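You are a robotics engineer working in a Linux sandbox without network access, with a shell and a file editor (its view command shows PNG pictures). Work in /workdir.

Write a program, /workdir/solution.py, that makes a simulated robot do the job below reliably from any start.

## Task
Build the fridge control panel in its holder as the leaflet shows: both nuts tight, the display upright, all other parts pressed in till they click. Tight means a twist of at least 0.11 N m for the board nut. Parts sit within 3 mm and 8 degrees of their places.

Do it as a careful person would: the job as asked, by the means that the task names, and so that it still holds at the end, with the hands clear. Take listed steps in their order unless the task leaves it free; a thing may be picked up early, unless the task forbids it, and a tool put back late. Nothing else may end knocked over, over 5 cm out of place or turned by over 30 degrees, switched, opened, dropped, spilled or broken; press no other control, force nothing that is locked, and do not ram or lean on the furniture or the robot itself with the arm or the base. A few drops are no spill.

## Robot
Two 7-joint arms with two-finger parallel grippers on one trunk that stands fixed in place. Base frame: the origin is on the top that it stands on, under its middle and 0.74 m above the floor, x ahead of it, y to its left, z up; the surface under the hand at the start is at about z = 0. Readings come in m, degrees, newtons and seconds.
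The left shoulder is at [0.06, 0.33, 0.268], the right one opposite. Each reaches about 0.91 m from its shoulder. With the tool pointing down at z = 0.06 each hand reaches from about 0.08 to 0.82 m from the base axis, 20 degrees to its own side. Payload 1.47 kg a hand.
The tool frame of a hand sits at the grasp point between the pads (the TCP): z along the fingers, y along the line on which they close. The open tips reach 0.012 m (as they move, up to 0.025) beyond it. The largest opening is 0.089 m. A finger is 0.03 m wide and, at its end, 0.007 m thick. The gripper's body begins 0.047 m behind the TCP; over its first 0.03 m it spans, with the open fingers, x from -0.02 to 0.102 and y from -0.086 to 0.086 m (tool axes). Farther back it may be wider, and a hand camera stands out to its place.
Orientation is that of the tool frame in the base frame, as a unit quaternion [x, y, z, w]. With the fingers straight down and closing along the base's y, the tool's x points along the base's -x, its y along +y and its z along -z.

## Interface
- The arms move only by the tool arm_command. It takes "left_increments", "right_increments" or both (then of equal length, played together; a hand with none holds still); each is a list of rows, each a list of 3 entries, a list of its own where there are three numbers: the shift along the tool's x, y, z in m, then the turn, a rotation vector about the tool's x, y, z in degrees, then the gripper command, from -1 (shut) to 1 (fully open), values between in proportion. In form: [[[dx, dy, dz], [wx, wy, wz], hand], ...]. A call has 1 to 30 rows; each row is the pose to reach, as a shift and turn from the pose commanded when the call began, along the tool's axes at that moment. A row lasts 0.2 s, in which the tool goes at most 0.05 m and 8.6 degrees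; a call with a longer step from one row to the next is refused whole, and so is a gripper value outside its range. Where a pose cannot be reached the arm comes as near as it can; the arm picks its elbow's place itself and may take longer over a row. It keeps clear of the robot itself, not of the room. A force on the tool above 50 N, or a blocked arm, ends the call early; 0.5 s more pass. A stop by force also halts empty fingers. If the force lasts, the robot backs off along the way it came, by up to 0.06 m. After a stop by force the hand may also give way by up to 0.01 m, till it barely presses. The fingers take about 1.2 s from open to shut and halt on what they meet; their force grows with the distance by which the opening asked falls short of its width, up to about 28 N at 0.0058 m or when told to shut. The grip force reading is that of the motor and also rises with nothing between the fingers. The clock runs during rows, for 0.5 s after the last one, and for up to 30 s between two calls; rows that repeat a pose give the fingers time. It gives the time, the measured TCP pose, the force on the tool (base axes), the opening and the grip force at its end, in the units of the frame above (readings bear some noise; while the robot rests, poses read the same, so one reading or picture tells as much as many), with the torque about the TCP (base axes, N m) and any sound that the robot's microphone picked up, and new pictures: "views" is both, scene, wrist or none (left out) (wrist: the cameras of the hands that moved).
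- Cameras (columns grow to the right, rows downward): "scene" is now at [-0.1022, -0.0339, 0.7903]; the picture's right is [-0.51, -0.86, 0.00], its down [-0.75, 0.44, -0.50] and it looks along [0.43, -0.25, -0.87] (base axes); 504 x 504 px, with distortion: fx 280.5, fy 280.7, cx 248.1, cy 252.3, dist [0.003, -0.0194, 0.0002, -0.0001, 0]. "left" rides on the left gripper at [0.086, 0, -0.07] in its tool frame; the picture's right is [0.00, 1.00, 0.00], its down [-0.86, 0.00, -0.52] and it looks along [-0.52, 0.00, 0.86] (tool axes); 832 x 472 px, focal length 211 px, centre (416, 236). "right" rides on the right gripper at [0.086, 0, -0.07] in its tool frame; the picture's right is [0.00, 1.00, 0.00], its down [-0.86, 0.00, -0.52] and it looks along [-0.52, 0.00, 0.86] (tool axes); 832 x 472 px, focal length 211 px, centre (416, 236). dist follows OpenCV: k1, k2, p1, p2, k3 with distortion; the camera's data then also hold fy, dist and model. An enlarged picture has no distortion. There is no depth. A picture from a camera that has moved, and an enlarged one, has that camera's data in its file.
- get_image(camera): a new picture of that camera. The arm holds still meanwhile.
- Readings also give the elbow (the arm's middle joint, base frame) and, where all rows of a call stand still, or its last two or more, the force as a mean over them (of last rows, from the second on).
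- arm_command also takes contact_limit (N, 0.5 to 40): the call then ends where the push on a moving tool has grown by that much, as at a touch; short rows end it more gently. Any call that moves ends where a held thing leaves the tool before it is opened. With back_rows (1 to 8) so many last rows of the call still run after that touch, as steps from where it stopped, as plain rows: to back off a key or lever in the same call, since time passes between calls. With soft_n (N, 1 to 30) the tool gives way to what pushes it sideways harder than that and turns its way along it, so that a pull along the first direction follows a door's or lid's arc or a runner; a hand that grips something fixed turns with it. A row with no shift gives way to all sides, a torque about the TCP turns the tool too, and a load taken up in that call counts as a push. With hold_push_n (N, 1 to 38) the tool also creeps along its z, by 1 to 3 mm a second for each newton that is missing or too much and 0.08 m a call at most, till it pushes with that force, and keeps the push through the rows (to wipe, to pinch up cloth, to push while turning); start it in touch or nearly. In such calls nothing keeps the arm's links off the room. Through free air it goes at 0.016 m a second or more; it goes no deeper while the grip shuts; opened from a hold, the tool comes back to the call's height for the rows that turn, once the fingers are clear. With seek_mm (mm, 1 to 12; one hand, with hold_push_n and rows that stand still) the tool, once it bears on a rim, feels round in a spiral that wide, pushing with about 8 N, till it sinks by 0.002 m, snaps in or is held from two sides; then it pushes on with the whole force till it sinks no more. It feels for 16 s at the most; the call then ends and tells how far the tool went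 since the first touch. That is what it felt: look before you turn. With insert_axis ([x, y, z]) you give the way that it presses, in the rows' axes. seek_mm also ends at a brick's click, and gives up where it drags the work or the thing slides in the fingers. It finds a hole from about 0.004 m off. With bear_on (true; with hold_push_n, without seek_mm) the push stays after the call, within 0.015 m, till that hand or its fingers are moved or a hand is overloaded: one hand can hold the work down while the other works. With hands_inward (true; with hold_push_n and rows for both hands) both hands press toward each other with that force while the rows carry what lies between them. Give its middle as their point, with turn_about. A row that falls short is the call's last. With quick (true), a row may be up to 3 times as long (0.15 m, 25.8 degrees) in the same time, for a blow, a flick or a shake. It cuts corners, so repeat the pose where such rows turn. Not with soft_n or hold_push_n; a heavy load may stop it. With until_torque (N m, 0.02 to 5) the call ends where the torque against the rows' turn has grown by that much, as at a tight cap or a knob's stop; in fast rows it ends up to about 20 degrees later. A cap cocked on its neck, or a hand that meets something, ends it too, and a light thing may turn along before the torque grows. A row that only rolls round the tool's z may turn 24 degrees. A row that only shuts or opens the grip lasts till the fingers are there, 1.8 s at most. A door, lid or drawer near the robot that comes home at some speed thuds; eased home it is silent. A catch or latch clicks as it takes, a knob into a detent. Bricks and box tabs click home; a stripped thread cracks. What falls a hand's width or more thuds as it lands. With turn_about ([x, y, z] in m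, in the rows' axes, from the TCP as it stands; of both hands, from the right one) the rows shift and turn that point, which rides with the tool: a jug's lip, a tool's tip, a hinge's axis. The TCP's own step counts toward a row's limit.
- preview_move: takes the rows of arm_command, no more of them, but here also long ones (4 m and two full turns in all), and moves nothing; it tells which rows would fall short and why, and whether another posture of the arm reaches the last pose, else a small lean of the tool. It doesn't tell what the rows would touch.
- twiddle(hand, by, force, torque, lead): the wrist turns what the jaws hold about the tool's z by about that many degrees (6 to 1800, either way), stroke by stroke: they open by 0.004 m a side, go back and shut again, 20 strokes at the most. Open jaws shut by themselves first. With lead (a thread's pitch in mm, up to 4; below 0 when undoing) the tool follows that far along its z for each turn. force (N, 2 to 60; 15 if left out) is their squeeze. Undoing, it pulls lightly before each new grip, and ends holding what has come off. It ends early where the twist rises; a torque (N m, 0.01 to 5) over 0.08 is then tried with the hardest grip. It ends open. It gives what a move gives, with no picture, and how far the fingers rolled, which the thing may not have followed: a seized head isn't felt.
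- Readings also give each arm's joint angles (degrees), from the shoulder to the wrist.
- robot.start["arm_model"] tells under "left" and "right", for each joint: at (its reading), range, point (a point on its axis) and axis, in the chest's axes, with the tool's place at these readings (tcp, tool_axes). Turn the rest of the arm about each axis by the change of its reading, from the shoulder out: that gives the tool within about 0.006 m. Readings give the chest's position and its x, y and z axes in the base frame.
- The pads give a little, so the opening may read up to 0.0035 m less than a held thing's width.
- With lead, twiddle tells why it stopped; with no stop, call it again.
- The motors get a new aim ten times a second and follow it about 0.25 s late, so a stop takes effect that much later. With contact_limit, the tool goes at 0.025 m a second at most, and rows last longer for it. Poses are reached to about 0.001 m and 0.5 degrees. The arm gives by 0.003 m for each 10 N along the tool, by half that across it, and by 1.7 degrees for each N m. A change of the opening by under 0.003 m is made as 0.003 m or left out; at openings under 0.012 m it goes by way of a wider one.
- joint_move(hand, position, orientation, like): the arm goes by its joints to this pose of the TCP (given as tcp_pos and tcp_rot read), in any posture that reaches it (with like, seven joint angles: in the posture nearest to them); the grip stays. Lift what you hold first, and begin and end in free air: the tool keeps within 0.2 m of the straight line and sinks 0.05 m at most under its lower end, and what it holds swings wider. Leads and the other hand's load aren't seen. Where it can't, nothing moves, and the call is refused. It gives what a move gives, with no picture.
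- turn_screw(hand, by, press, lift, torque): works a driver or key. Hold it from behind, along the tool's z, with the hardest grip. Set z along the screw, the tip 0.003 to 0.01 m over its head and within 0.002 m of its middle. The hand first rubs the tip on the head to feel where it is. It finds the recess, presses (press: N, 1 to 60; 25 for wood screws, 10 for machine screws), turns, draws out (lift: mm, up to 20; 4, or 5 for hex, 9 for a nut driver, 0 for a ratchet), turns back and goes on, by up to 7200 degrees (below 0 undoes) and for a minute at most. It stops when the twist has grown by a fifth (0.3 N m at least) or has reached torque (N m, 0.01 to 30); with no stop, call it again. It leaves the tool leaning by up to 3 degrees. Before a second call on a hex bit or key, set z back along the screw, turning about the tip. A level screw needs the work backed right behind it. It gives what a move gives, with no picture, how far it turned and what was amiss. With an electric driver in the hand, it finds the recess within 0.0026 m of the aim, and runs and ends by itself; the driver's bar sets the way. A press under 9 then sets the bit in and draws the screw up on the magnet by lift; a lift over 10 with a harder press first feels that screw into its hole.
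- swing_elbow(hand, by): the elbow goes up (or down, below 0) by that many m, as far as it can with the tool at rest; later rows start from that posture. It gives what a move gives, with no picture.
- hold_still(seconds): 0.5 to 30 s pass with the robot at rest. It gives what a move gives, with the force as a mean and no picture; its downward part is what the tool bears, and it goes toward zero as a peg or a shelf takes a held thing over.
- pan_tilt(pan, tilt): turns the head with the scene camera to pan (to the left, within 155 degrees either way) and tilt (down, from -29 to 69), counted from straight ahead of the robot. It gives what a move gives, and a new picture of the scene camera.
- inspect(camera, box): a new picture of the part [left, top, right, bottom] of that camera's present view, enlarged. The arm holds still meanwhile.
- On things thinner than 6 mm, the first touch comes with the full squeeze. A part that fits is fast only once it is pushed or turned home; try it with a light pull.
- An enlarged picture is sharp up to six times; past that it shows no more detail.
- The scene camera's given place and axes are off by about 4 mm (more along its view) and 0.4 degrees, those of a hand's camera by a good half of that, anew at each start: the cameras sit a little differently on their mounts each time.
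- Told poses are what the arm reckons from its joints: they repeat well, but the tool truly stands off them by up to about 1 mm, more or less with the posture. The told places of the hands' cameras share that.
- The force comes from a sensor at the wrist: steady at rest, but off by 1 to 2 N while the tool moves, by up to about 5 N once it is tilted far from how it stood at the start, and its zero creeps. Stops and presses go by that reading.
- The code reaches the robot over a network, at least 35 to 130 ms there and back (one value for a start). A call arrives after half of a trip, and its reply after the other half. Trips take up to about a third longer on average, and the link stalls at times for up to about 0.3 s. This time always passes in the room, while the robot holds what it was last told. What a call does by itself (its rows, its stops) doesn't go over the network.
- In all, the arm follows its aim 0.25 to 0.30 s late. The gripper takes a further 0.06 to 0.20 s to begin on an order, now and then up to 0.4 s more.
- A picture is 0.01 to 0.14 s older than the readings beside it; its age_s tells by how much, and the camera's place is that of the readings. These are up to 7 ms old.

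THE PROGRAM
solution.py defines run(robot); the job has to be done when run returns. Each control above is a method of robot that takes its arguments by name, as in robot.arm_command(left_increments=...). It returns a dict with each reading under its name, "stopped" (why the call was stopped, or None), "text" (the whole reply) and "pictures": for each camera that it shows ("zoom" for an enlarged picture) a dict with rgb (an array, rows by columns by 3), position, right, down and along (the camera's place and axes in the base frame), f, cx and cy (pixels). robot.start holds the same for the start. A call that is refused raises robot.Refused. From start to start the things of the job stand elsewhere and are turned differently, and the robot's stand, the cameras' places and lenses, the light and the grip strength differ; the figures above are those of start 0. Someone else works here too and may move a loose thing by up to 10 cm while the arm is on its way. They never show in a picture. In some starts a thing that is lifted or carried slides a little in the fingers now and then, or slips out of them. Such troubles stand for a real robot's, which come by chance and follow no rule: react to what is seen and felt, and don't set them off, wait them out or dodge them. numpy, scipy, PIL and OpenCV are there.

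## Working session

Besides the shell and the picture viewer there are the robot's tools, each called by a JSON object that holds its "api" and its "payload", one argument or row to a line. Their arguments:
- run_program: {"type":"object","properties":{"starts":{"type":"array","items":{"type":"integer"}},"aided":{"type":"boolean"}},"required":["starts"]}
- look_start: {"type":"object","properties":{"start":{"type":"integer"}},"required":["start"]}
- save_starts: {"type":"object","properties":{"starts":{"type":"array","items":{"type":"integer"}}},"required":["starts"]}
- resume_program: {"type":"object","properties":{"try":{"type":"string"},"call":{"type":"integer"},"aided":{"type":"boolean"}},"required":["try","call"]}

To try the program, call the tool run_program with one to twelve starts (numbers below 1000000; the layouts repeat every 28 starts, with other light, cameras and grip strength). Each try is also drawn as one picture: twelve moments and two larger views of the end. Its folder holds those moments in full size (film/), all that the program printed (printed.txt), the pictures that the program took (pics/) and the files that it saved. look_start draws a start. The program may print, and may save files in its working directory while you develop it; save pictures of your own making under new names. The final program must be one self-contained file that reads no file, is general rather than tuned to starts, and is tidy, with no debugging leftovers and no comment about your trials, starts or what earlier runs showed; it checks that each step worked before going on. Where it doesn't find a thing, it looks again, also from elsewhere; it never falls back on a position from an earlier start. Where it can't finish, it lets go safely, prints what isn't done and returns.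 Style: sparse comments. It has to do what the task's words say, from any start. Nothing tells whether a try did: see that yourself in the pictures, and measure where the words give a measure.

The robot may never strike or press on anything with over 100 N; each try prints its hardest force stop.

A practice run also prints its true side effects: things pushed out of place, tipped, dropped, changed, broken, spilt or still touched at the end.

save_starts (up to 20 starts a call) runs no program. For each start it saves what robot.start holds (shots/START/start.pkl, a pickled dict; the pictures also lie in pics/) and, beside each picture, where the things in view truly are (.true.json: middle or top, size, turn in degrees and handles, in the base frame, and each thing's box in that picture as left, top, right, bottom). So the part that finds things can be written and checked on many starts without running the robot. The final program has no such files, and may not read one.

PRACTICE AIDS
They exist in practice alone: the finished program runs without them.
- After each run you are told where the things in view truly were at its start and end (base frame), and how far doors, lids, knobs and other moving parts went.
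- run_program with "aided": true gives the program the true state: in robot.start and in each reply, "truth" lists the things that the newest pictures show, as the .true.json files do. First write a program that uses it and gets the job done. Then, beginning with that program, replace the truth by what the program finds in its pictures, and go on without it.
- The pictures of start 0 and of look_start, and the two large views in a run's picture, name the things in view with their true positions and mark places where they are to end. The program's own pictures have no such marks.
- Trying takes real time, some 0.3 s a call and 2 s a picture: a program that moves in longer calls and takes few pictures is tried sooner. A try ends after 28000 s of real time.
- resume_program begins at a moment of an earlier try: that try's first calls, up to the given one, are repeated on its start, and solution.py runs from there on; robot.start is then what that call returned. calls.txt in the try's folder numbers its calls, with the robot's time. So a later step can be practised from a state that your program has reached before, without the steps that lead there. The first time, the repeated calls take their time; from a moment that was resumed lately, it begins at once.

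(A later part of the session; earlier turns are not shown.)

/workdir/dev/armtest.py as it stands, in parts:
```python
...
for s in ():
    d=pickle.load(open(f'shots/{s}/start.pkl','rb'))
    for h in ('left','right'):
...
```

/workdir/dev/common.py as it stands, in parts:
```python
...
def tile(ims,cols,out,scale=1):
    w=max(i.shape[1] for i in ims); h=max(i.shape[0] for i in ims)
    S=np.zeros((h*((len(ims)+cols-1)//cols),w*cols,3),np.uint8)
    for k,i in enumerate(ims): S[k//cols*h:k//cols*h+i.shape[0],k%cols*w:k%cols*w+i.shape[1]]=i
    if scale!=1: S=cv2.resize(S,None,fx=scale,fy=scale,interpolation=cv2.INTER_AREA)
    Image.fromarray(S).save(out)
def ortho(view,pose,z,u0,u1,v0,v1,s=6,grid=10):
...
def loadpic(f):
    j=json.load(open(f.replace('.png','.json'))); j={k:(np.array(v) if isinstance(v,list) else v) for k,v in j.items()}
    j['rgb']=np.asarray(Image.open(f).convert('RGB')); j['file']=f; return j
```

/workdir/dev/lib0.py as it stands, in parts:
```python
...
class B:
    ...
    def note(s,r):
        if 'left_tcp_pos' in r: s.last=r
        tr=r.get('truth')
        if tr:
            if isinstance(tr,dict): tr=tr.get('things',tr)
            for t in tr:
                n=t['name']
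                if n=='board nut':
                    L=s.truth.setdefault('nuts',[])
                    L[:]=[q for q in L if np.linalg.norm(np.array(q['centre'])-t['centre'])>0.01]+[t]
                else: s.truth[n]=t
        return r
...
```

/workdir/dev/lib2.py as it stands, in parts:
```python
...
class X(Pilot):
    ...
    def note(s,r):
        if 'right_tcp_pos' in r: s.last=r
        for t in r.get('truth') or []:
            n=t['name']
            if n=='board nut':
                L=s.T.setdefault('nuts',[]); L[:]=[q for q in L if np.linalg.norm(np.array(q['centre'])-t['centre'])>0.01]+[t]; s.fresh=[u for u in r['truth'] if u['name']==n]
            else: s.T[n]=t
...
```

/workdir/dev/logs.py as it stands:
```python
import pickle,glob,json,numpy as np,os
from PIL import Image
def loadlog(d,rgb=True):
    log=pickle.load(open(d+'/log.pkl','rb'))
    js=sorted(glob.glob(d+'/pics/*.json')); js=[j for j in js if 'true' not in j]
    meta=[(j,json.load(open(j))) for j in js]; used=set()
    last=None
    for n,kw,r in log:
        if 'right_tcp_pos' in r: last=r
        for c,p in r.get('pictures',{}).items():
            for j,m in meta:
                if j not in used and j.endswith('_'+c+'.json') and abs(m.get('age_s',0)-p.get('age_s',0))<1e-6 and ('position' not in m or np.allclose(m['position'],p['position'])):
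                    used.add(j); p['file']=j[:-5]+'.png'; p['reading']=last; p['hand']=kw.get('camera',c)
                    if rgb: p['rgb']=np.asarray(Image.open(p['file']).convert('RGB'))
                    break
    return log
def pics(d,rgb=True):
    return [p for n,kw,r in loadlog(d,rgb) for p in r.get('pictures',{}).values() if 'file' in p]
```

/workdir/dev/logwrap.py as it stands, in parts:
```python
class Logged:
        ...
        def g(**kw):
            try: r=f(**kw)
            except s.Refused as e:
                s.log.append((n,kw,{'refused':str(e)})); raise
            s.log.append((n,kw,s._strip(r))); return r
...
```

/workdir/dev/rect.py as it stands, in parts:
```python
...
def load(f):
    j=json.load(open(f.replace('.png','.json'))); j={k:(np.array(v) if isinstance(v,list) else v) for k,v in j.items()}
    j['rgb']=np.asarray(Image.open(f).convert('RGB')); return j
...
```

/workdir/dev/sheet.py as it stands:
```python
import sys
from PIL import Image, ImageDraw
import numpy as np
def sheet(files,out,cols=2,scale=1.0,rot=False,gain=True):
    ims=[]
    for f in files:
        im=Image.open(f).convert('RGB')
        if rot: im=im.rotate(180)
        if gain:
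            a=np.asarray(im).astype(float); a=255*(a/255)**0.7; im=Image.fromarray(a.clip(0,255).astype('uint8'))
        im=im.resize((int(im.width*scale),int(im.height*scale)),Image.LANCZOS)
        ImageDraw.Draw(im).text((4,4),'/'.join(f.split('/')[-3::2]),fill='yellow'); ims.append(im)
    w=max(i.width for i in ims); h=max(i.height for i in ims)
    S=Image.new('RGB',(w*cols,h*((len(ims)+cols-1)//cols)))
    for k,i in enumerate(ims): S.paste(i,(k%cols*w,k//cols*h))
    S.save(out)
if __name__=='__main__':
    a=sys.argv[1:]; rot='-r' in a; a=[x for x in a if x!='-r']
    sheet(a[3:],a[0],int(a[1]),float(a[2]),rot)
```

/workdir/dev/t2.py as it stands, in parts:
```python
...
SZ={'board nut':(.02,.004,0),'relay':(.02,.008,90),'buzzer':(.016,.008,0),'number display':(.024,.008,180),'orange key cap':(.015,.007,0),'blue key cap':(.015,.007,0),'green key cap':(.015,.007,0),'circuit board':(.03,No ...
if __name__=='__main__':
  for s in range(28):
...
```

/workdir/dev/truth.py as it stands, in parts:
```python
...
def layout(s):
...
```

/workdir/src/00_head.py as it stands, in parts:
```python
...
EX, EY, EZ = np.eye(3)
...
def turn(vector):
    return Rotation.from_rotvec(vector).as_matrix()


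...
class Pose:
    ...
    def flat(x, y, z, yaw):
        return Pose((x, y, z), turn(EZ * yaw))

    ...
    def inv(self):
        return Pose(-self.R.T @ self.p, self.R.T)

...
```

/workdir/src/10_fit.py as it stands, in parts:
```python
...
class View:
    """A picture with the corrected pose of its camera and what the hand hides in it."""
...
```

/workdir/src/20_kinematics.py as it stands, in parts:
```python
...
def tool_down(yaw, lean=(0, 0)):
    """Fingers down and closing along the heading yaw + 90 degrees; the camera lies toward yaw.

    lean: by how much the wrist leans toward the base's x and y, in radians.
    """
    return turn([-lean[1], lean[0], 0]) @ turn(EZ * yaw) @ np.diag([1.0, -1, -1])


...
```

```bash
cd /workdir
cat dev/common.py dev/dims.py dev/truth.py; python - <<'E'
import json
for t in json.load(open('/workdir/shots/0/pics/000_right.true.json')).get('things',[]) if isinstance(json.load(open('/workdir/shots/0/pics/000_right.true.json')),dict) else json.load(open('/workdir/shots/0/pics/000_right.true.json')):
    if 'leaf' in t['name'] or 'holder' in t['name'] or 'rest' in t['name']: print(t)
E
```

```text
import sys,glob,os,pickle,json
sys.path.insert(0,'/workdir/dev')
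from logs import *
from PIL import Image
for _f in sorted(glob.glob('/workdir/src/*.py')): exec(compile(open(_f).read(),_f,'exec'),globals())
np.set_printoptions(precision=4,suppress=True,linewidth=200)
def bright(rgb): return (255*(rgb/255.)**0.7).astype(np.uint8)
def draw(fit,view,k=1,im=None):
    if im is None: im=cv2.resize(bright(view.rgb),None,fx=k,fy=k,interpolation=cv2.INTER_CUBIC)
    for s,h in zip(fit.sightings,fit.hits):
        if s.view is view:
            for p,ok in zip(s.pixels(fit.x),h):
                cv2.circle(im,tuple(np.rint(((p+0.5)*k-0.5)*16).astype(int).tolist()),12,(0,255,255) if ok>0.3 else (255,0,0),-1,cv2.LINE_AA,4)
    return im
def tile(ims,cols,out,scale=1):
    w=max(i.shape[1] for i in ims); h=max(i.shape[0] for i in ims)
    S=np.zeros((h*((len(ims)+cols-1)//cols),w*cols,3),np.uint8)
    for k,i in enumerate(ims): S[k//cols*h:k//cols*h+i.shape[0],k%cols*w:k%cols*w+i.shape[1]]=i
    if scale!=1: S=cv2.resize(S,None,fx=scale,fy=scale,interpolation=cv2.INTER_AREA)
    Image.fromarray(S).save(out)
def ortho(view,pose,z,u0,u1,v0,v1,s=6,grid=10):
    U,V=np.meshgrid(np.arange(u0,u1,1/s),np.arange(v1,v0,-1/s))
    m=view.project(pose(np.stack([U,V,U*0+z],-1)*MM)).astype(np.float32)
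    im=bright(cv2.remap(view.rgb,m,None,cv2.INTER_CUBIC))
    if grid:
        for k in range(int(np.ceil(u0/grid)),int(u1/grid)+1):
            x=int(round((k*grid-u0)*s)); cv2.putText(im,str(k*grid),(x+2,12),0,0.4,(255,255,0))
            for j in range(int(np.ceil(v0/grid)),int(v1/grid)+1):
                cv2.circle(im,(x,int(round((v1-j*grid)*s))),1,(255,0,255),-1)
    return im
def loadpic(f):
    j=json.load(open(f.replace('.png','.json'))); j={k:(np.array(v) if isinstance(v,list) else v) for k,v in j.items()}
    j['rgb']=np.asarray(Image.open(f).convert('RGB')); j['file']=f; return j
from common import *
def fit_dims(build,dims,views,poses,rounds=(.003,.002,.0015,.001,.0007,.0005),fixed=(),pose_spread=(.003,.003,.003,.004,.004,.01),dim_spread=2.0):
    dims=dict(dims); names=[n for n in dims if n not in fixed]; poses=list(poses); d0=dict(dims); p0=list(poses)
    for far in rounds:
        S=build(**dims); D=[]
        for n in names:
            for e in (1e-4,-1e-4):
                S2=build(**{**dims,n:dims[n]+e})
                if S2.points.shape==S.points.shape: break
            D.append((S2.points-S.points)/e)
        D=np.array(D); rows=[];F=[];W=[];N=[];sg=[]
        for k,(v,p) in enumerate(zip(views,poses)):
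            s=Sighting(v,S,lambda x,v,p=p:(p.nudged(x),v.camera),np.zeros(6),far); sg.append(s)
            f,w=s.peaks(far); J=np.zeros((len(f),len(names)+6*len(views)))
            J[:,len(names)+6*k:len(names)+6*k+6]=s.slopes(np.zeros(6))
            for i in range(len(names)):
                J[:,i]=((v.project(p(s.points+D[i][s.index]*0.01))-s.origin)*s.normal).sum(1)/0.01
            rows.append(J);F.append(f);W.append(w);N.append(np.maximum(.3*far/s.pixel,.5))
        J=np.vstack(rows);F=np.concatenate(F);W=np.concatenate(W);N=np.concatenate(N)
        sp=np.r_[[dim_spread]*len(names),np.tile(pose_spread,len(views))]
        off=np.r_[[d0[n]-dims[n] for n in names],np.concatenate([a.step_to(b) for a,b in zip(poses,p0)])]
        st=np.zeros(J.shape[1])
        for _ in range(8):
            m=F-J@st; w=W/(N**2+m**2)*N**2/(N**2+.25*m**2); H=J.T@(w[:,None]*J)+np.diag(1/sp**2)
            st=np.linalg.solve(H,J.T@(w*F)+off/sp**2)
        for i,n in enumerate(names): dims[n]+=st[i]
        poses=[p.nudged(st[len(names)+6*k:len(names)+6*k+6]) for k,p in enumerate(poses)]
    sd=np.sqrt(np.diag(np.linalg.inv(H)))
    print(' '.join(f'{n}={dims[n]:.2f}({sd[i]:.2f})' for i,n in enumerate(names)))
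    S=build(**dims); fits=[fit_pose([v],S,p,FLAT,(1e-5,)*3,reach=(.0005,))[1] for v,p in zip(views,poses)]
    print('scores',[round(f.score,2) for f in fits])
    return dims,poses,fits
def frame(S,u,l,w,t,h,shape=rectangle,colour=BRIGHT):
    if shape is rectangle:
        S.patch(rectangle(u,0,l+2*t,w+2*t),h,ANY); S.patch(rectangle(u,0,l,w),h,-colour)
        for s in (-1,1):
            S.solid(rectangle(u+s*(l+t)/2,0,t,w+2*t),0,h); S.solid(rectangle(u,s*(w+t)/2,l+2*t,t),0,h)
    else:
        S.patch(circle(u,0,l+2*t,24),h,ANY); S.patch(circle(u,0,l,24),h,-colour)
        o,i=circle(u,0,l+2*t,12),circle(u,0,l,12)
        for k in range(12): S.solid(np.array([i[k-1],o[k-1],o[k],i[k]]),0,h)
def bundle(build,dims,pictures,pose,mount,rounds=(.003,.002,.0015,.001,.0007,.0005),fixed=(),pose_spread=(.001,.001,1e-5,1e-5,1e-5,.005),mount_spread=(.003,.003,.006,.005,.005,.005),view_spread=(.0004,.0004,.0004,.001,.001,.001),dim_spread=2.0,screens=None):
    dims=dict(dims); names=[n for n in dims if n not in fixed]; nd=len(names); nv=len(pictures)
    views=[View(p) for p in pictures]
    if screens:
        for v,s in zip(views,screens): v.screens=s
    x=np.r_[[dims[n] for n in names],np.zeros(6),mount,np.zeros(6*nv)]; x0=x.copy()
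    sp=np.r_[[dim_spread]*nd,pose_spread,mount_spread,np.tile(view_spread,nv)]
    def place(y,v): return pose.nudged(y[:6]),v.told.nudged(y[12:18])@Pose().nudged(y[6:12])
    for far in rounds:
        dims.update(zip(names,x)); S=build(**dims); D=[]
        for n in names:
            for e in (1e-4,-1e-4):
                S2=build(**{**dims,n:dims[n]+e})
                if S2.points.shape==S.points.shape: break
            D.append((S2.points-S.points)/e)
        D=np.array(D); rows=[];F=[];W=[];N=[]
        for k,v in enumerate(views):
            idx=np.r_[nd:nd+12,nd+12+6*k:nd+18+6*k]; y=x[idx]
            s=Sighting(v,S,place,y,far)
            if not len(s.index): continue
            f,w=s.peaks(far); J=np.zeros((len(f),len(x))); J[:,idx]=s.slopes(y); p,c=place(y,v)
            for i in range(nd): J[:,i]=((v.project(p(s.points+D[i][s.index]*0.01),c)-s.origin)*s.normal).sum(1)/0.01
            rows.append(J);F.append(f);W.append(w);N.append(np.maximum(.3*far/s.pixel,.5))
        J=np.vstack(rows);F=np.concatenate(F);W=np.concatenate(W);N=np.concatenate(N); st=np.zeros(len(x))
        for _ in range(8):
            m=F-J@st; w=0.3*W/(N**2+m**2)*N**2/(N**2+.25*m**2); H=J.T@(w[:,None]*J)+np.diag(1/sp**2)
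            st=np.linalg.solve(H,J.T@(w*F)+(x0-x)/sp**2)
        x=x+st
    dims.update(zip(names,x)); sd=np.sqrt(np.diag(np.linalg.inv(H)))
    print(' '.join(f'{n}={dims[n]:.2f}({sd[i]:.2f})' for i,n in enumerate(names)))
    print('pose',x[nd:nd+6]*1e3,'mount',x[nd+6:nd+12]*1e3,'sd',sd[nd+6:nd+12]*1e3)
    print('views',(x[nd+12:].reshape(-1,6)*1e3).std(0))
    S=build(**dims); fits=[]
    for k,v in enumerate(views):
        p,v.camera=place(x[np.r_[nd:nd+12,nd+12+6*k:nd+18+6*k]],v)
        fits.append(fit_pose([v],S,p,FLAT,(1e-6,)*3,reach=(.0005,))[1])
    print('scores',[round(f.score,2) for f in fits])
    return dims,views,fits,x[nd+6:nd+12]
import json,glob,pickle,numpy as np
def layout(s):
    th=[]
    for f in glob.glob(f'/workdir/shots/{s}/pics/*.true.json')+glob.glob(f'/workdir/dev/truth/{s}.json'):
        for t in json.load(open(f))['things']:
            if not any(u['name']==t['name'] and np.linalg.norm(np.subtract(u['centre'],t['centre']))<.005 for u in th): th.append(t)
    g={t['name']:t for t in th}
    if 'panel back plate' not in g:
        d=g['dishcloth']['centre']; th.append(dict(name='panel back plate',centre=[d[0]-.076,d[1]-.389,.026],size=[.326,.062,.027],yaw=-90))
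        g['panel back plate']=th[-1]
    if 'leaflet' not in g: th.append(dict(name='leaflet',centre=[.64,g['panel back plate']['centre'][1],.133],size=[.42,.193,.265],yaw=-90))
    return th
{'name': 'fuse rest', 'centre': [0.404, -0.107, 0.007], 'size': [0.05, 0.03, 0.015], 'yaw': -92.0, 'tilt': 0, 'foot_top_z': [0.0, 0.015], 'box': [631, 151, 673, 172]}
{'name': 'leaflet', 'centre': [0.637, -0.286, 0.133], 'size': [0.42, 0.193, 0.265], 'yaw': -94.0, 'tilt': 0, 'foot_top_z': [0.0, 0.265], 'box': [406, 229, 734, 450]}
{'name': 'board rest', 'centre': [0.225, -0.229, 0.006], 'size': [0.214, 0.05, 0.012], 'yaw': -88.0, 'tilt': 0, 'foot_top_z': [0.0, 0.012], 'box': [537, 21, 725, 38]}
```

```bash
cd /workdir; cat > dev/m4.py <<'E'
from common import *
from truth import layout
def leaf_pose(t,back=0.0,lean=27):
    yaw=np.radians(t['yaw']); F=Pose.flat(t['centre'][0],t['centre'][1],0,yaw)
    return F@Pose((0,-t['size'][1]/2+back,0),turn(EX*np.radians(90-lean)))
if __name__=='__main__':
    ims=[]
    for s in range(0,28,2):
        t=[x for x in layout(s) if x['name']=='leaflet'][0]
        P=leaf_pose(t); best=None
        for c in ('right','left'):
            v=View(loadpic(f'shots/{s}/pics/000_{c}.png'))
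            d=np.linalg.norm(v.camera.p-P((0,.1,0)))
            if best is None or d<best[0]: best=d,v
        im=ortho(best[1],P,0,-230,230,-20,320,1.1,0); cv2.putText(im,f'{s} {t["size"]} {t["yaw"]}',(4,14),0,.45,(255,255,0)); ims.append(im)
    tile(ims[:12],3,'/tmp/s.png')
E
python dev/m4.py
```

```text
(no output)
```

View /tmp/s.png

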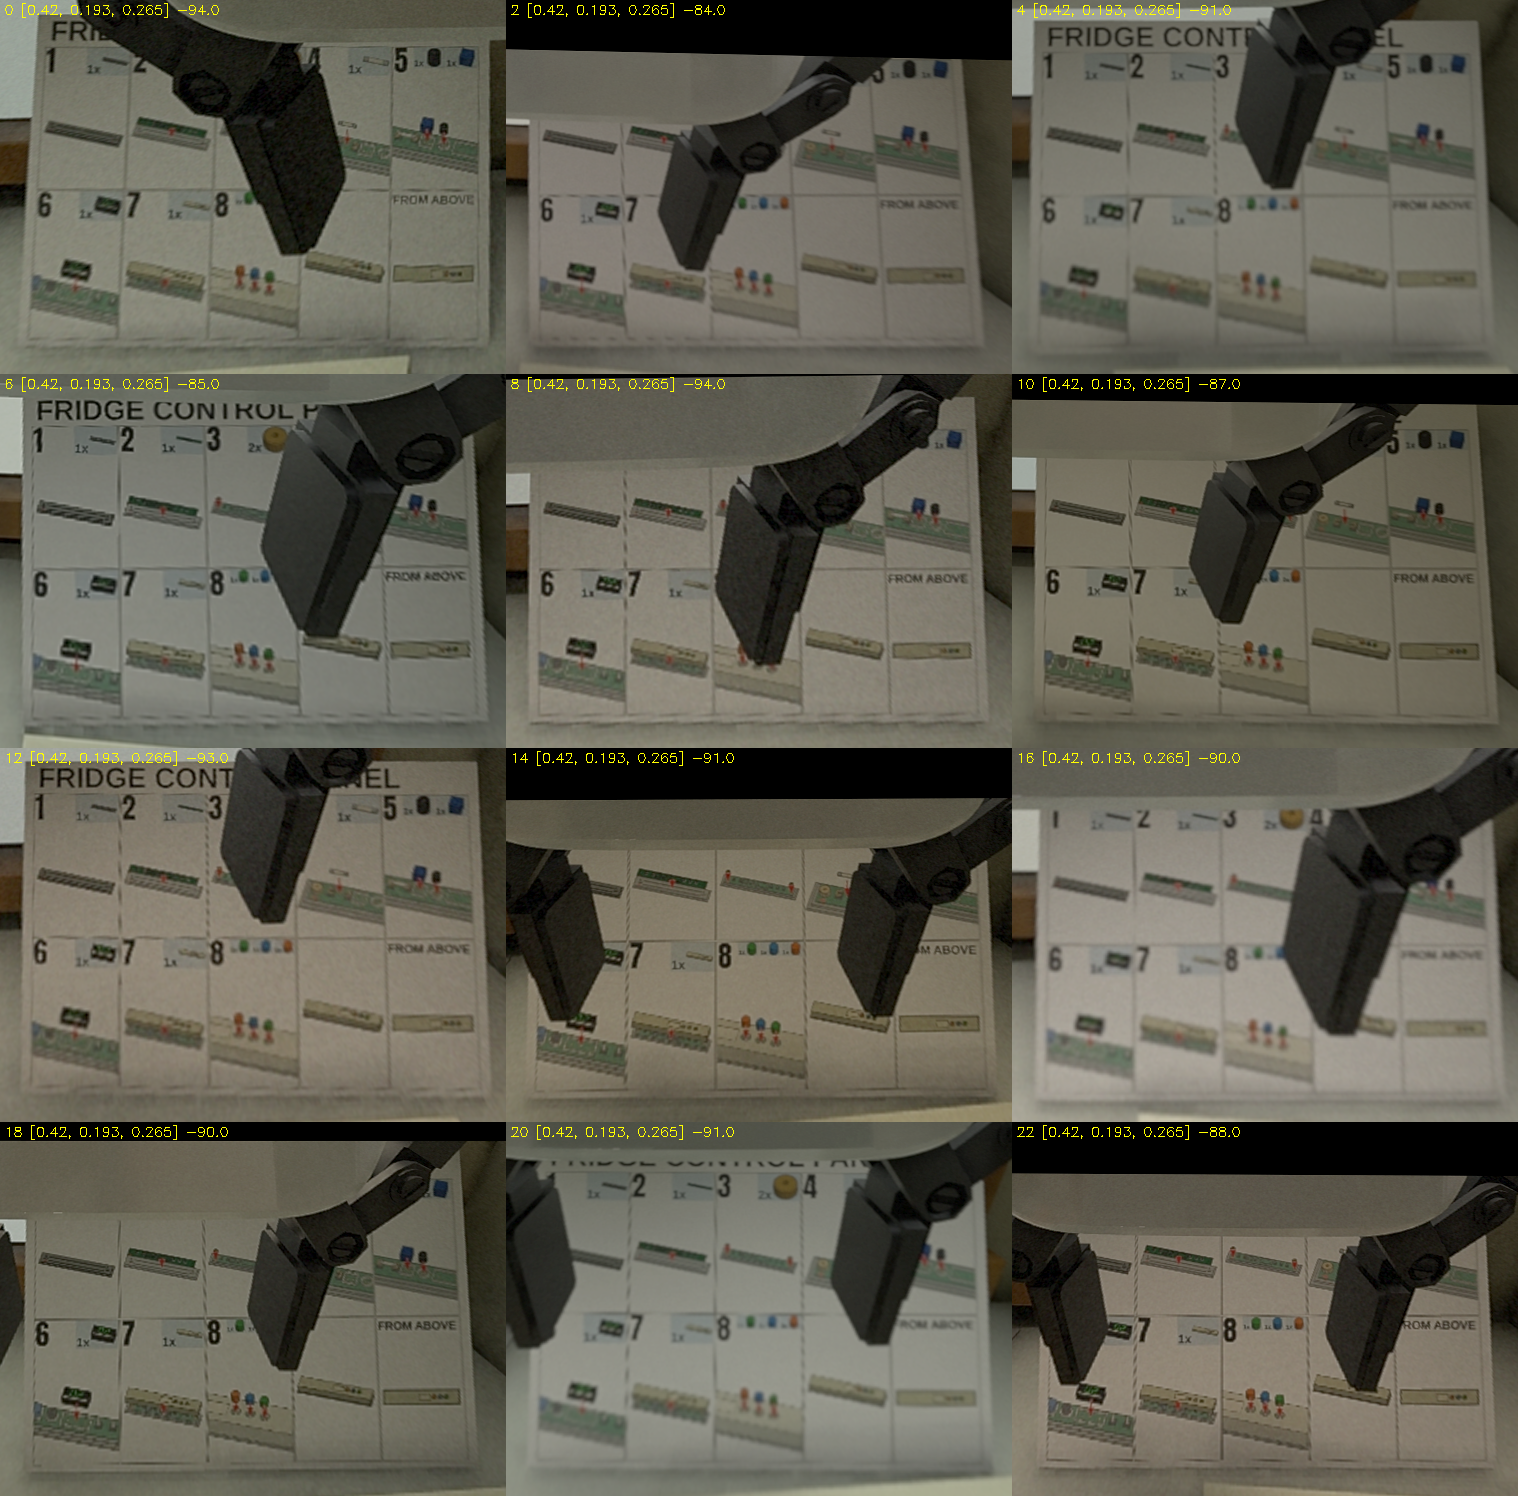

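```bash
cd /workdir; cat > /tmp/t.py <<'E'
import sys; sys.path.insert(0,'/workdir/dev')
from common import *
ims=[]
for s in (0,3,7,14,19,20):
    v=View(loadpic(f'shots/{s}/pics/000_right.png'))
    im=ortho(v,Pose.flat(0,0,0,-np.pi/2),0,-200,900,0,800,0.68,0); cv2.putText(im,f'{s} {v.camera.p.round(2)}',(4,14),0,.45,(255,255,0)); ims.append(im)
tile(ims,2,'/tmp/s.png')
for s in range(28):
    st=pickle.load(open(f'shots/{s}/start.pkl','rb')); print(s,st['left_tcp_pos'],st['right_tcp_pos'],st['right_tcp_rot'],st['right_elbow'],st['pictures']['right']['f'],st['pictures']['left']['f'])
E
python /tmp/t.py
```

```text
0 [0.3903, -0.0316, 0.2932] [0.414, -0.4893, 0.2897] [0.002, 1.0, 0.0, 0.0] [0.0611, -0.2499, 0.5549] 210.9 210.9
1 [0.3867, -0.063, 0.3249] [0.2764, -0.4069, 0.2947] [0.001, 1.0, -0.001, 0.0] [-0.0378, -0.13, 0.4661] 210.9 210.9
2 [0.4573, -0.0709, 0.2273] [0.2677, -0.3774, 0.2559] [-0.001, 1.0, 0.001, 0.0] [-0.0641, -0.119, 0.437] 210.9 210.9
3 [0.3851, -0.0716, 0.3249] [0.3909, -0.4291, 0.3573] [-0.001, 1.0, 0.0, 0.0] [0.029, -0.214, 0.5402] 210.9 210.9
4 [0.4627, -0.0042, 0.331] [0.367, -0.4171, 0.2898] [0.0, 1.0, -0.001, 0.0] [0.012, -0.18, 0.5201] 210.9 210.9
5 [0.4626, -0.0132, 0.3395] [0.3506, -0.4835, 0.3574] [-0.001, 1.0, 0.0, 0.0] [0.017, -0.2262, 0.5441] 210.9 210.9
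6 [0.3869, -0.0592, 0.3371] [0.2902, -0.3606, 0.3402] [-0.001, 1.0, -0.001, 0.001] [-0.012, -0.1019, 0.445] 210.9 210.9
7 [0.4622, -0.023, 0.3111] [0.2644, -0.3804, 0.3269] [0.0, 1.0, 0.0, 0.0] [-0.061, -0.135, 0.458] 210.9 210.9
8 [0.3868, -0.0591, 0.2855] [0.2628, -0.3808, 0.2541] [0.0, 1.0, 0.0, 0.0] [-0.0643, -0.1161, 0.434] 210.9 210.9
9 [0.3905, -0.029, 0.331] [0.1524, -0.6088, 0.3064] [0.0, 1.0, 0.0, 0.0] [0.0059, -0.2079, 0.5341] 210.9 210.9
10 [0.4588, -0.0584, 0.2487] [0.3172, -0.3993, 0.3219] [-0.001, 1.0, 0.001, 0.001] [-0.0088, -0.1392, 0.4861] 210.9 210.9
11 [0.462, -0.029, 0.2955] [0.3364, -0.4149, 0.3518] [0.001, 1.0, 0.0, -0.001] [-0.0169, -0.1909, 0.52] 210.9 210.9
12 [0.4628, -0.0183, 0.3453] [0.3221, -0.4054, 0.337] [0.0, 1.0, 0.0, 0.001] [-0.0109, -0.1551, 0.4979] 210.9 210.9
13 [0.4556, -0.0812, 0.2958] [0.2842, -0.3652, 0.2659] [-0.002, 1.0, -0.001, 0.0] [-0.058, -0.1199, 0.4439] 210.9 210.9
14 [0.4588, -0.0641, 0.2279] [0.2885, -0.3619, 0.3277] [0.0, 1.0, 0.0, 0.001] [-0.0461, -0.1289, 0.4599] 210.9 210.9
15 [0.4626, -0.0024, 0.276] [0.4174, -0.5141, 0.3476] [-0.001, 1.0, -0.001, 0.0] [0.0749, -0.2609, 0.557] 210.9 210.9
16 [0.3841, -0.0755, 0.3068] [0.4337, -0.4733, 0.3149] [-0.001, 1.0, 0.0, 0.0] [0.0702, -0.249, 0.5539] 210.9 210.9
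17 [0.4605, -0.0434, 0.2545] [0.2778, -0.3703, 0.2757] [0.0, 1.0, 0.0, 0.0] [-0.0539, -0.116, 0.441] 210.9 210.9
18 [0.4592, -0.0574, 0.2577] [0.2613, -0.3821, 0.2963] [-0.001, 1.0, 0.002, 0.002] [-0.0489, -0.113, 0.4387] 210.9 210.9
19 [0.3901, -0.0289, 0.3195] [0.0667, -0.6232, 0.2872] [-0.002, 1.0, 0.0, 0.0] [0.0539, -0.196, 0.534] 210.9 210.9
20 [0.462, -0.007, 0.2867] [0.4478, -0.4219, 0.2687] [0.0, 1.0, 0.0, 0.0] [0.063, -0.2402, 0.5521] 210.9 210.9
21 [0.4619, -0.0218, 0.2671] [0.2923, -0.4504, 0.3548] [0.0, 1.0, 0.0, 0.0] [-0.0172, -0.1741, 0.51] 210.9 210.9
22 [0.4603, -0.0479, 0.2274] [0.3423, -0.4104, 0.3457] [0.0, 1.0, 0.0, 0.0] [-0.0181, -0.195, 0.5209] 210.9 210.9
23 [0.4624, -0.0164, 0.3416] [0.3715, -0.4256, 0.2809] [0.0, 1.0, 0.0, 0.002] [0.0188, -0.184, 0.5243] 210.9 210.9
24 [0.4623, -0.0204, 0.3174] [0.3479, -0.4051, 0.3379] [-0.001, 1.0, 0.0, 0.0] [-0.019, -0.1982, 0.5229] 210.9 210.9
25 [0.3847, -0.0739, 0.3321] [0.0662, -0.6238, 0.3399] [-0.003, 1.0, -0.001, -0.001] [0.048, -0.2001, 0.536] 210.9 210.9
26 [0.4616, -0.0236, 0.3444] [0.2692, -0.3766, 0.3532] [0.0, 1.0, 0.0, 0.0] [-0.035, -0.121, 0.458] 210.9 210.9
27 [0.3869, -0.0598, 0.3105] [0.3594, -0.4091, 0.2922] [-0.001, 1.0, 0.0, -0.001] [0.0049, -0.1729, 0.5152] 210.9 210.9
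```

View /tmp/s.png

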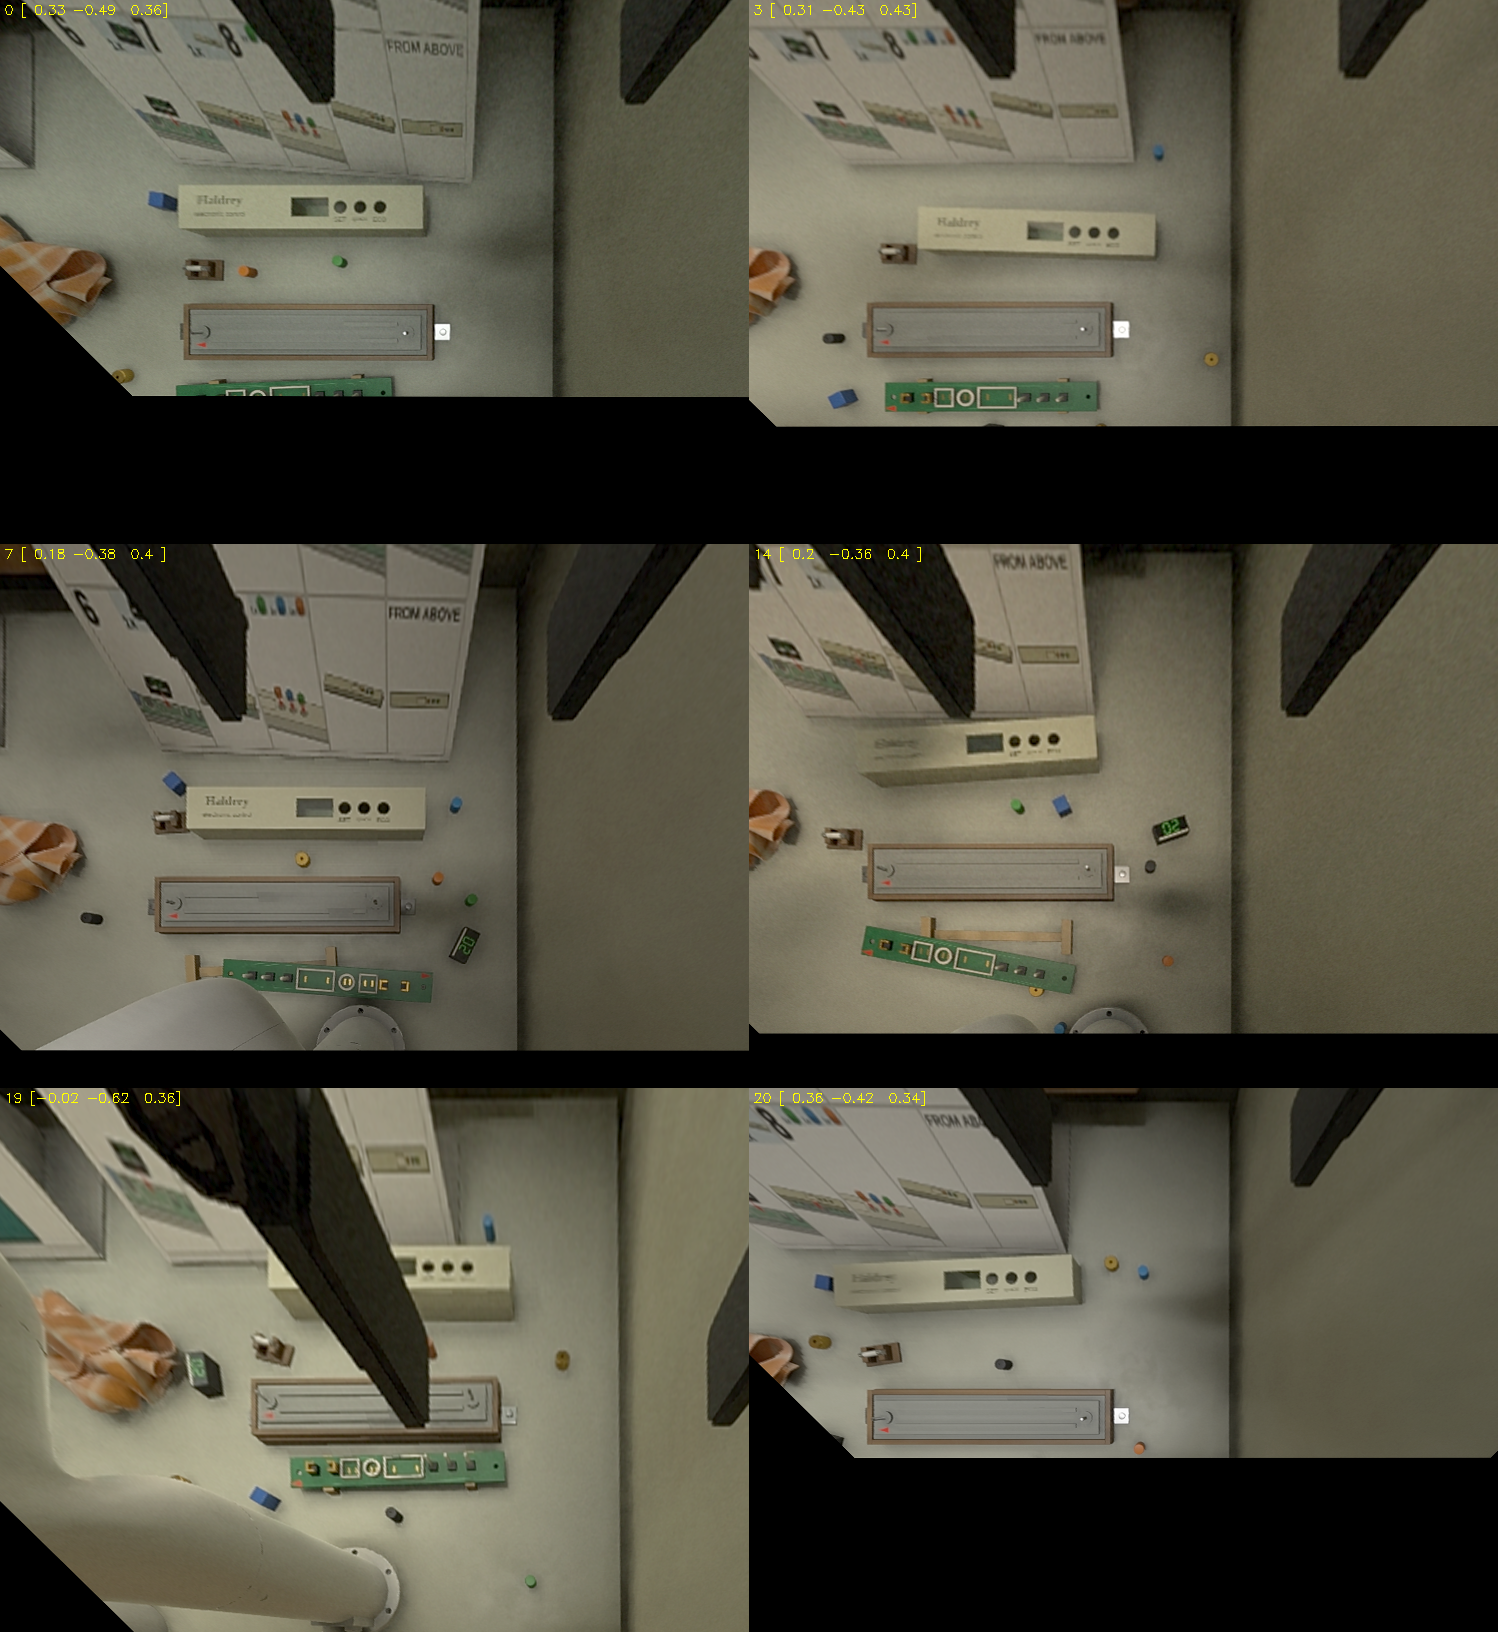

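```bash
cd /workdir; cat > /tmp/t.py <<'E'
import sys; sys.path.insert(0,'/workdir/dev')
from common import *
from truth import layout
for s in range(28):
    L=layout(s); g={t['name']:t for t in L}; b=g.get('circuit board'); r=g.get('board rest'); c=g.get('panel cover'); f=g.get('fuse'); fr=g.get('fuse rest')
    def rel(a,b):
        if not a or not b: return None
        return (Pose.flat(*b['centre'],np.radians(b['yaw'])).inv()(a['centre'])[:2]*1e3).round().tolist(), a['yaw']-b['yaw']
    print(s,'board',b and (b['centre'][:2],b['yaw'],b['tilt'],b['foot_top_z']),rel(b,r),'cover',c and (c['centre'][:2],c['yaw']),'fuse',f and f['centre'],rel(f,fr),[t['name'] for t in L if t['tilt']>3 and t['name'] not in('fuse','dishcloth')])
E
python /tmp/t.py
```

```text
Traceback (most recent call last):
  File "/tmp/t.py", line 9, in <module>
    print(s,'board',b and (b['centre'][:2],b['yaw'],b['tilt'],b['foot_top_z']),rel(b,r),'cover',c and (c['centre'][:2],c['yaw']),'fuse',f and f['centre'],rel(f,fr),[t['name'] for t in L if t['tilt']>3 and t['name'] not in('fuse','dishcloth')])
                                                                                                                                                                                             ~^^^^^^^^
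KeyError: 'tilt'
```

```bash
cd /workdir; sed -i "s/if t\['tilt'\]>3/if t.get('tilt',0)>3/" /tmp/t.py; python /tmp/t.py
```

```text
0 board ([0.225, -0.229], -88.0, 0, [0.012, 0.038]) ([0.0, 0.0], 0.0) cover ([0.48, -0.265], -90.0) fuse [0.403, -0.107, 0.015] ([0.0, -1.0], 0.0) []
1 board ([0.106, -0.027], 87.0, 0, [0.0, 0.026]) ([-194.0, -51.0], 172.0) cover ([0.472, -0.181], -92.0) fuse [0.387, 0.01, 0.015] ([0.0, -1.0], 0.0) []
2 board ([0.225, -0.253], 92.0, 0, [0.012, 0.038]) ([23.0, 12.0], 183.0) cover ([0.476, -0.212], -88.0) fuse [0.409, -0.081, 0.015] ([0.0, 0.0], 0.0) []
3 board ([0.22, -0.165], -90.0, 0, [0.012, 0.038]) ([0.0, 0.0], 0.0) cover ([0.448, -0.239], -92.0) fuse [0.426, -0.024, 0.015] ([0.0, 0.0], 0.0) []
4 board ([0.211, -0.189], 91.0, 0, [0.012, 0.038]) ([-14.0, -9.0], 178.0) cover ([0.489, -0.169], -90.0) fuse [0.292, 0.07, 0.015] ([0.0, 0.0], 0.0) []
5 board ([0.207, -0.074], -76.0, 3, [0.0, 0.042]) None cover ([0.478, -0.235], -94.0) fuse [0.392, -0.107, 0.015] ([0.0, -1.0], 0.0) []
6 board ([0.206, -0.202], -93.0, 0, [0.012, 0.038]) ([0.0, 0.0], 0.0) cover ([0.48, -0.165], -90.0) fuse [0.399, -0.004, 0.015] ([0.0, 0.0], 0.0) []
7 board ([0.159, -0.28], 86.0, 3, [0.004, 0.046]) ([90.0, -21.0], 173.0) cover ([0.391, -0.26], -90.0) fuse [0.387, -0.054, 0.015] ([-0.0, -1.0], 0.0) []
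8 board ([0.222, -0.26], -90.0, 0, [0.012, 0.038]) ([0.0, 0.0], 0.0) cover ([0.453, -0.332], -91.0) fuse [0.374, -0.051, 0.015] ([-0.0, -1.0], 0.0) []
9 board ([0.173, -0.644], -15.0, 0, [0.0, 0.026]) ([279.0, -47.0], 75.0) cover ([0.48, -0.365], -90.0) fuse [0.393, -0.202, 0.015] ([0.0, 0.0], 0.0) []
10 board ([0.221, -0.183], -91.0, 0, [0.012, 0.038]) ([0.0, 0.0], 0.0) cover ([0.471, -0.162], -87.0) fuse [0.384, 0.042, 0.015] ([-0.0, -1.0], 0.0) []
11 board ([0.216, -0.139], 79.0, 0, [0.012, 0.038]) ([21.0, -7.0], 168.0) cover ([0.48, -0.165], -90.0) fuse [0.409, 0.044, 0.015] ([-0.0, -1.0], 0.0) []
12 board ([0.152, -0.141], 87.0, 0, [0.012, 0.038]) ([-57.0, -18.0], 175.0) cover ([0.487, -0.149], -91.0) fuse [0.397, -0.019, 0.015] ([0.0, 0.0], 0.0) []
13 board ([0.193, -0.225], 85.0, 21, [0.0, 0.039]) ([94.0, -41.0], 173.0) cover ([0.474, -0.16], 91.0) fuse [0.413, -0.003, 0.015] ([0.0, 0.0], 0.0) ['circuit board']
14 board ([0.191, -0.132], -101.0, 0, [0.011, 0.039]) ([-36.0, -36.0], -10.0) cover ([0.48, -0.154], -86.0) fuse [0.366, 0.055, 0.015] ([0.0, -1.0], 0.0) []
15 board ([0.191, -0.226], 91.0, 3, [0.0, 0.041]) None cover ([0.48, -0.365], -90.0) fuse [0.387, -0.197, 0.015] ([0.0, 0.0], 0.0) []
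16 board ([0.225, -0.036], -98.0, 2, [0.0, 0.039]) ([-245.0, 5.0], -7.0) cover ([0.483, -0.245], -94.0) fuse [0.389, -0.14, 0.015] ([0.0, 0.0], 0.0) []
17 board ([0.215, -0.117], -93.0, 0, [0.012, 0.038]) ([0.0, 0.0], 0.0) cover ([0.472, -0.135], 88.0) fuse [0.39, 0.044, 0.015] ([0.0, -1.0], 0.0) []
18 board ([0.222, -0.197], -90.0, 0, [0.012, 0.038]) ([0.0, 0.0], 0.0) cover ([0.481, -0.299], -87.0) fuse [0.411, -0.019, 0.015] ([1.0, -1.0], 0.0) []
19 board ([0.23, -0.393], -89.0, 0, [0.012, 0.038]) ([0.0, 0.0], 0.0) cover ([0.484, -0.396], -91.0) fuse [0.41, -0.208, 0.015] ([0.0, 0.0], 0.0) []
20 board ([0.146, -0.042], -94.0, 0, [0.012, 0.038]) ([-103.0, -25.0], -20.0) cover ([0.501, -0.128], -88.0) fuse [0.405, 0.005, 0.015] ([0.0, 0.0], 0.0) []
21 board ([0.23, -0.215], -91.0, 0, [0.012, 0.038]) ([0.0, 0.0], 0.0) cover ([0.478, -0.319], -90.0) fuse [0.455, -0.061, 0.015] ([0.0, 0.0], 0.0) []
22 board ([0.2, -0.126], -92.0, 0, [0.012, 0.038]) ([0.0, 0.0], 0.0) cover ([0.482, -0.201], -92.0) fuse [0.36, 0.062, 0.015] ([-0.0, -1.0], 0.0) []
23 board ([0.234, -0.181], -90.0, 0, [0.012, 0.038]) ([0.0, 0.0], 0.0) cover ([0.487, -0.1], -92.0) fuse [0.324, 0.064, 0.015] ([0.0, -1.0], 0.0) []
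24 board ([0.12, -0.109], 178.0, 1, [0.0, 0.031]) ([-31.0, -100.0], 266.0) cover ([0.475, -0.096], -93.0) fuse [0.398, -0.044, 0.015] ([0.0, -1.0], 0.0) []
25 board ([0.195, -0.309], -106.0, 4, [0.0, 0.045]) None cover ([0.477, -0.386], -94.0) fuse [0.39, -0.172, 0.015] ([0.0, 0.0], 0.0) ['circuit board']
26 board ([0.168, -0.304], 85.0, 24, [0.0, 0.041]) ([148.0, -40.0], 177.0) cover ([0.477, -0.209], -90.0) fuse [0.478, 0.007, 0.015] ([-0.0, -1.0], 0.0) ['circuit board']
27 board ([0.211, -0.052], 92.0, 3, [0.004, 0.045]) ([-82.0, 7.0], 180.0) cover ([0.483, -0.084], -94.0) fuse [0.405, 0.013, 0.015] ([0.0, 0.0], 0.0) []
```

```bash
cd /workdir; cat dev/m1.py dev/m2.py dev/m3.py; cd runs/006_start0/pics; python /workdir/dev/sheet.py /tmp/s.png 2 0.9 123_zoom.png 126_zoom.png 128_zoom.png 130_zoom.png
```

```text
from common import *
P5=lambda n:loadpic(f'runs/005_start0/pics/{n:03d}_zoom.png'); P6=lambda n:loadpic(f'runs/006_start0/pics/{n:03d}_zoom.png')
bp=[P5(n) for n in (31,34,36)]+[P6(n) for n in (73,75,77,82,84,89,91,93)]
hp=[P5(n) for n in (25,27,29)]+[P6(n) for n in (12,23,33,54,56,59,61,63,66,68,70)]
if __name__=='__main__':
    S=Shape(2.5); S.prism(rectangle(0,0,300,42),-2,0,GREEN)
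    for u in (-67.3,-57,-35.6,-28.8,-4,28): S.patch(rectangle(u,0,2.8,8.4),0,RED)
    for u in (-138,138): S.patch(circle(u,0,6.8,12),0,-GREEN)
    S.done()
    V=[View(p,np.array([0,0,0.005,0,0,0])) for p in bp]
    b0=Pose.flat(0.225,-0.229,0.015,np.radians(-88))
    for v in V:
        p,f=fit_pose([v],S,b0,LEVEL,(.01,.01,.005,.1),search=[(.005,.001),(.005,.001),(0.003,0.0015),(.02,.01)]); print(p.p,np.degrees(p.yaw),f.score,f.count)
    V=[View(p) for p in bp]
    def place(x,v): return b0.nudged(np.r_[x[:3],0,0,x[3]]), v.told@Pose().nudged(x[4:])
    f=fit_edges([(v,S,place) for v in V],np.r_[0,0,0,0,0,0,.005,0,0,0],np.array([.01]*3+[.1]+[.01]*3+[.02]*3),reach=[.004,.003,.003,.002,.002,.001,.001,.0006])
    print(f.x,f.score)
    tile([draw(f,v) for v in V[:9]],3,'pics/a.png',0.8)
from dims import *
from m1 import bp,hp
mount=np.array([-0.0001,0,0.005,0,0,0])
def board(L,W,th,hu,hd,ru,rp,rl,rt,rh,bu,bp,bl,bt,bh,du,dp,dl,dw,dt,dh,pw,pl,s1,sp,sw,sh,fu,fp,fl,fw,fh,t0,t1,tv,tw,gi,gl):
    S=Shape(2.0); S.prism(rectangle(0,0,L,W),-th,0,GREEN)
    for u in (ru-rp,ru+rp,bu-bp,bu+bp,du-dp,du+dp): S.patch(rectangle(u,0,pw,pl),0,RED)
    for u in (-hu,hu): S.patch(circle(u,0,hd,12),0,-GREEN)
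    frame(S,ru,rl,rl,rt,rh); frame(S,bu,bl,bl,bt,bh,circle); frame(S,du,dl,dw,dt,dh)
    for k in range(3):
        S.prism(rectangle(s1+k*sp,0,sw,sw),0,sh,-GREEN); S.solid(circle(s1+k*sp,0,5,8),sh,23)
    for s in (-1,1):
        S.prism(rectangle(fu+s*fp,0,fl,fw),0,fh,-GREEN)
        U=np.array([[gi,-gl],[gi+gl*0+7,-gl]])
    S.patch(np.array([[t0,tv],[t1,tv-tw],[t1,tv+tw]]),0,RED)
    return S.done()
d=dict(L=300,W=42,th=2,hu=138,hd=6.8,ru=-62.2,rp=5.1,rl=21.5,rt=2.5,rh=6,bu=-32.2,bp=3.4,bl=17.5,bt=3,bh=6,du=12,dp=16,dl=49.5,dw=25.5,dt=2.5,dh=6,pw=2.8,pl=8.4,s1=52,sp=26,sw=12,sh=5,fu=-98.5,fp=15,fl=11,fw=13,fh=12,t0=-148.5,t1=-134.5,tv=-16.5,tw=4,gi=1,gl=1)
V=[View(p,mount) for p in bp]; b0=Pose.flat(0.225,-0.229,0.015,np.radians(-88)); S=board(**d)
poses=[fit_pose([v],S,b0,LEVEL,(.01,.01,.005,.1),search=[(.005,.001),(.005,.001),(0.003,0.0015),(.02,.01)])[0] for v in V]
d,poses,fits=fit_dims(board,d,V,poses,fixed=('gi','gl','W'))
print([round(p.p[2]*1e3,1) for p in poses])
tile([draw(fits[i],V[i]) for i in (1,3,4,7,8,9)],2,'pics/a.png',1)
from dims import *
from m1 import hp
def frame_only(L,W,l,w,h,t0,t1,tv,tw,qz,**k):
    S=Shape(2.5)
    S.patch(rectangle(0,0,L,W),h,RED); S.patch(rectangle(0,0,l,w),h,-RED)
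    S.patch(np.array([[t0,tv],[t1,tv-tw],[t1,tv+tw]]),qz,RED)
    return S.done()
def holder(L,W,l,w,h,pz,ql,qw,qz,rl,rv,rw,rz,su,bd,bz,sd,sz,t0,t1,tv,tw,tl,tb,tz,pl,pw):
    S=Shape(2.5)
    S.patch(rectangle(0,0,L,W),h,ANY); S.patch(rectangle(0,0,l,w),h,-BRIGHT)
    for s in (-1,1):
        S.solid(rectangle(s*(L+l)/4,0,(L-l)/2,W),0,h); S.solid(rectangle(0,s*(W+w)/4,L,(W-w)/2),0,h)
    S.patch(rectangle(0,0,pl,pw),pz,BRIGHT)
    S.prism(rectangle(0,0,ql,qw),pz,qz,creases=True)
    for s in (-1,1):
        S.prism(rectangle(0,s*rv,rl,rw),qz,rz,creases=True)
        S.prism(circle(s*su,0,bd,24),qz,bz,creases=True)
        S.prism(circle(s*su,0,sd,12),bz,sz,ANY,foot=False)
        S.patch(rectangle(s*(tl+L/2)/2,0,tl-L/2,tb),tz)
    S.patch(np.array([[t0,tv],[t1,tv-tw],[t1,tv+tw]]),qz,RED)
    return S.done()
d=dict(L=342,W=78,l=328,w=64,h=18,pz=16,ql=311,qw=48,qz=19,rl=248,rv=10.5,rw=6,rz=21,su=138,bd=18,bz=21,sd=5,sz=39,t0=-148,t1=-134,tv=-16,tw=4,tl=195,tb=24,tz=2,pl=326,pw=62)
h0=Pose.flat(.315,-.265,0,-np.pi/2)
if __name__=='__main__':
  mount=np.array([0.001,0,0.005,0,0,0])
  k='L W l w h t0 t1 tv tw qz'.split()
  d1,V,fits,m=bundle(frame_only,{n:d[n] for n in k},hp,h0,mount,rounds=(.003,.003,.002,.002,.0015,.001,.001,.0007))
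  d.update(d1)
  d,V,fits,m=bundle(holder,d,hp,h0,m,rounds=(.0015,.0015,.001,.001,.0007,.0005,.0005),fixed=('pl','pw'))
  tile([draw(fits[i],V[i],2)[:700,:1100] if i!=5 else draw(fits[i],V[i],2)[:700,300:1400] for i in (0,5,8,11)],2,'pics/a.png',0.85)
```

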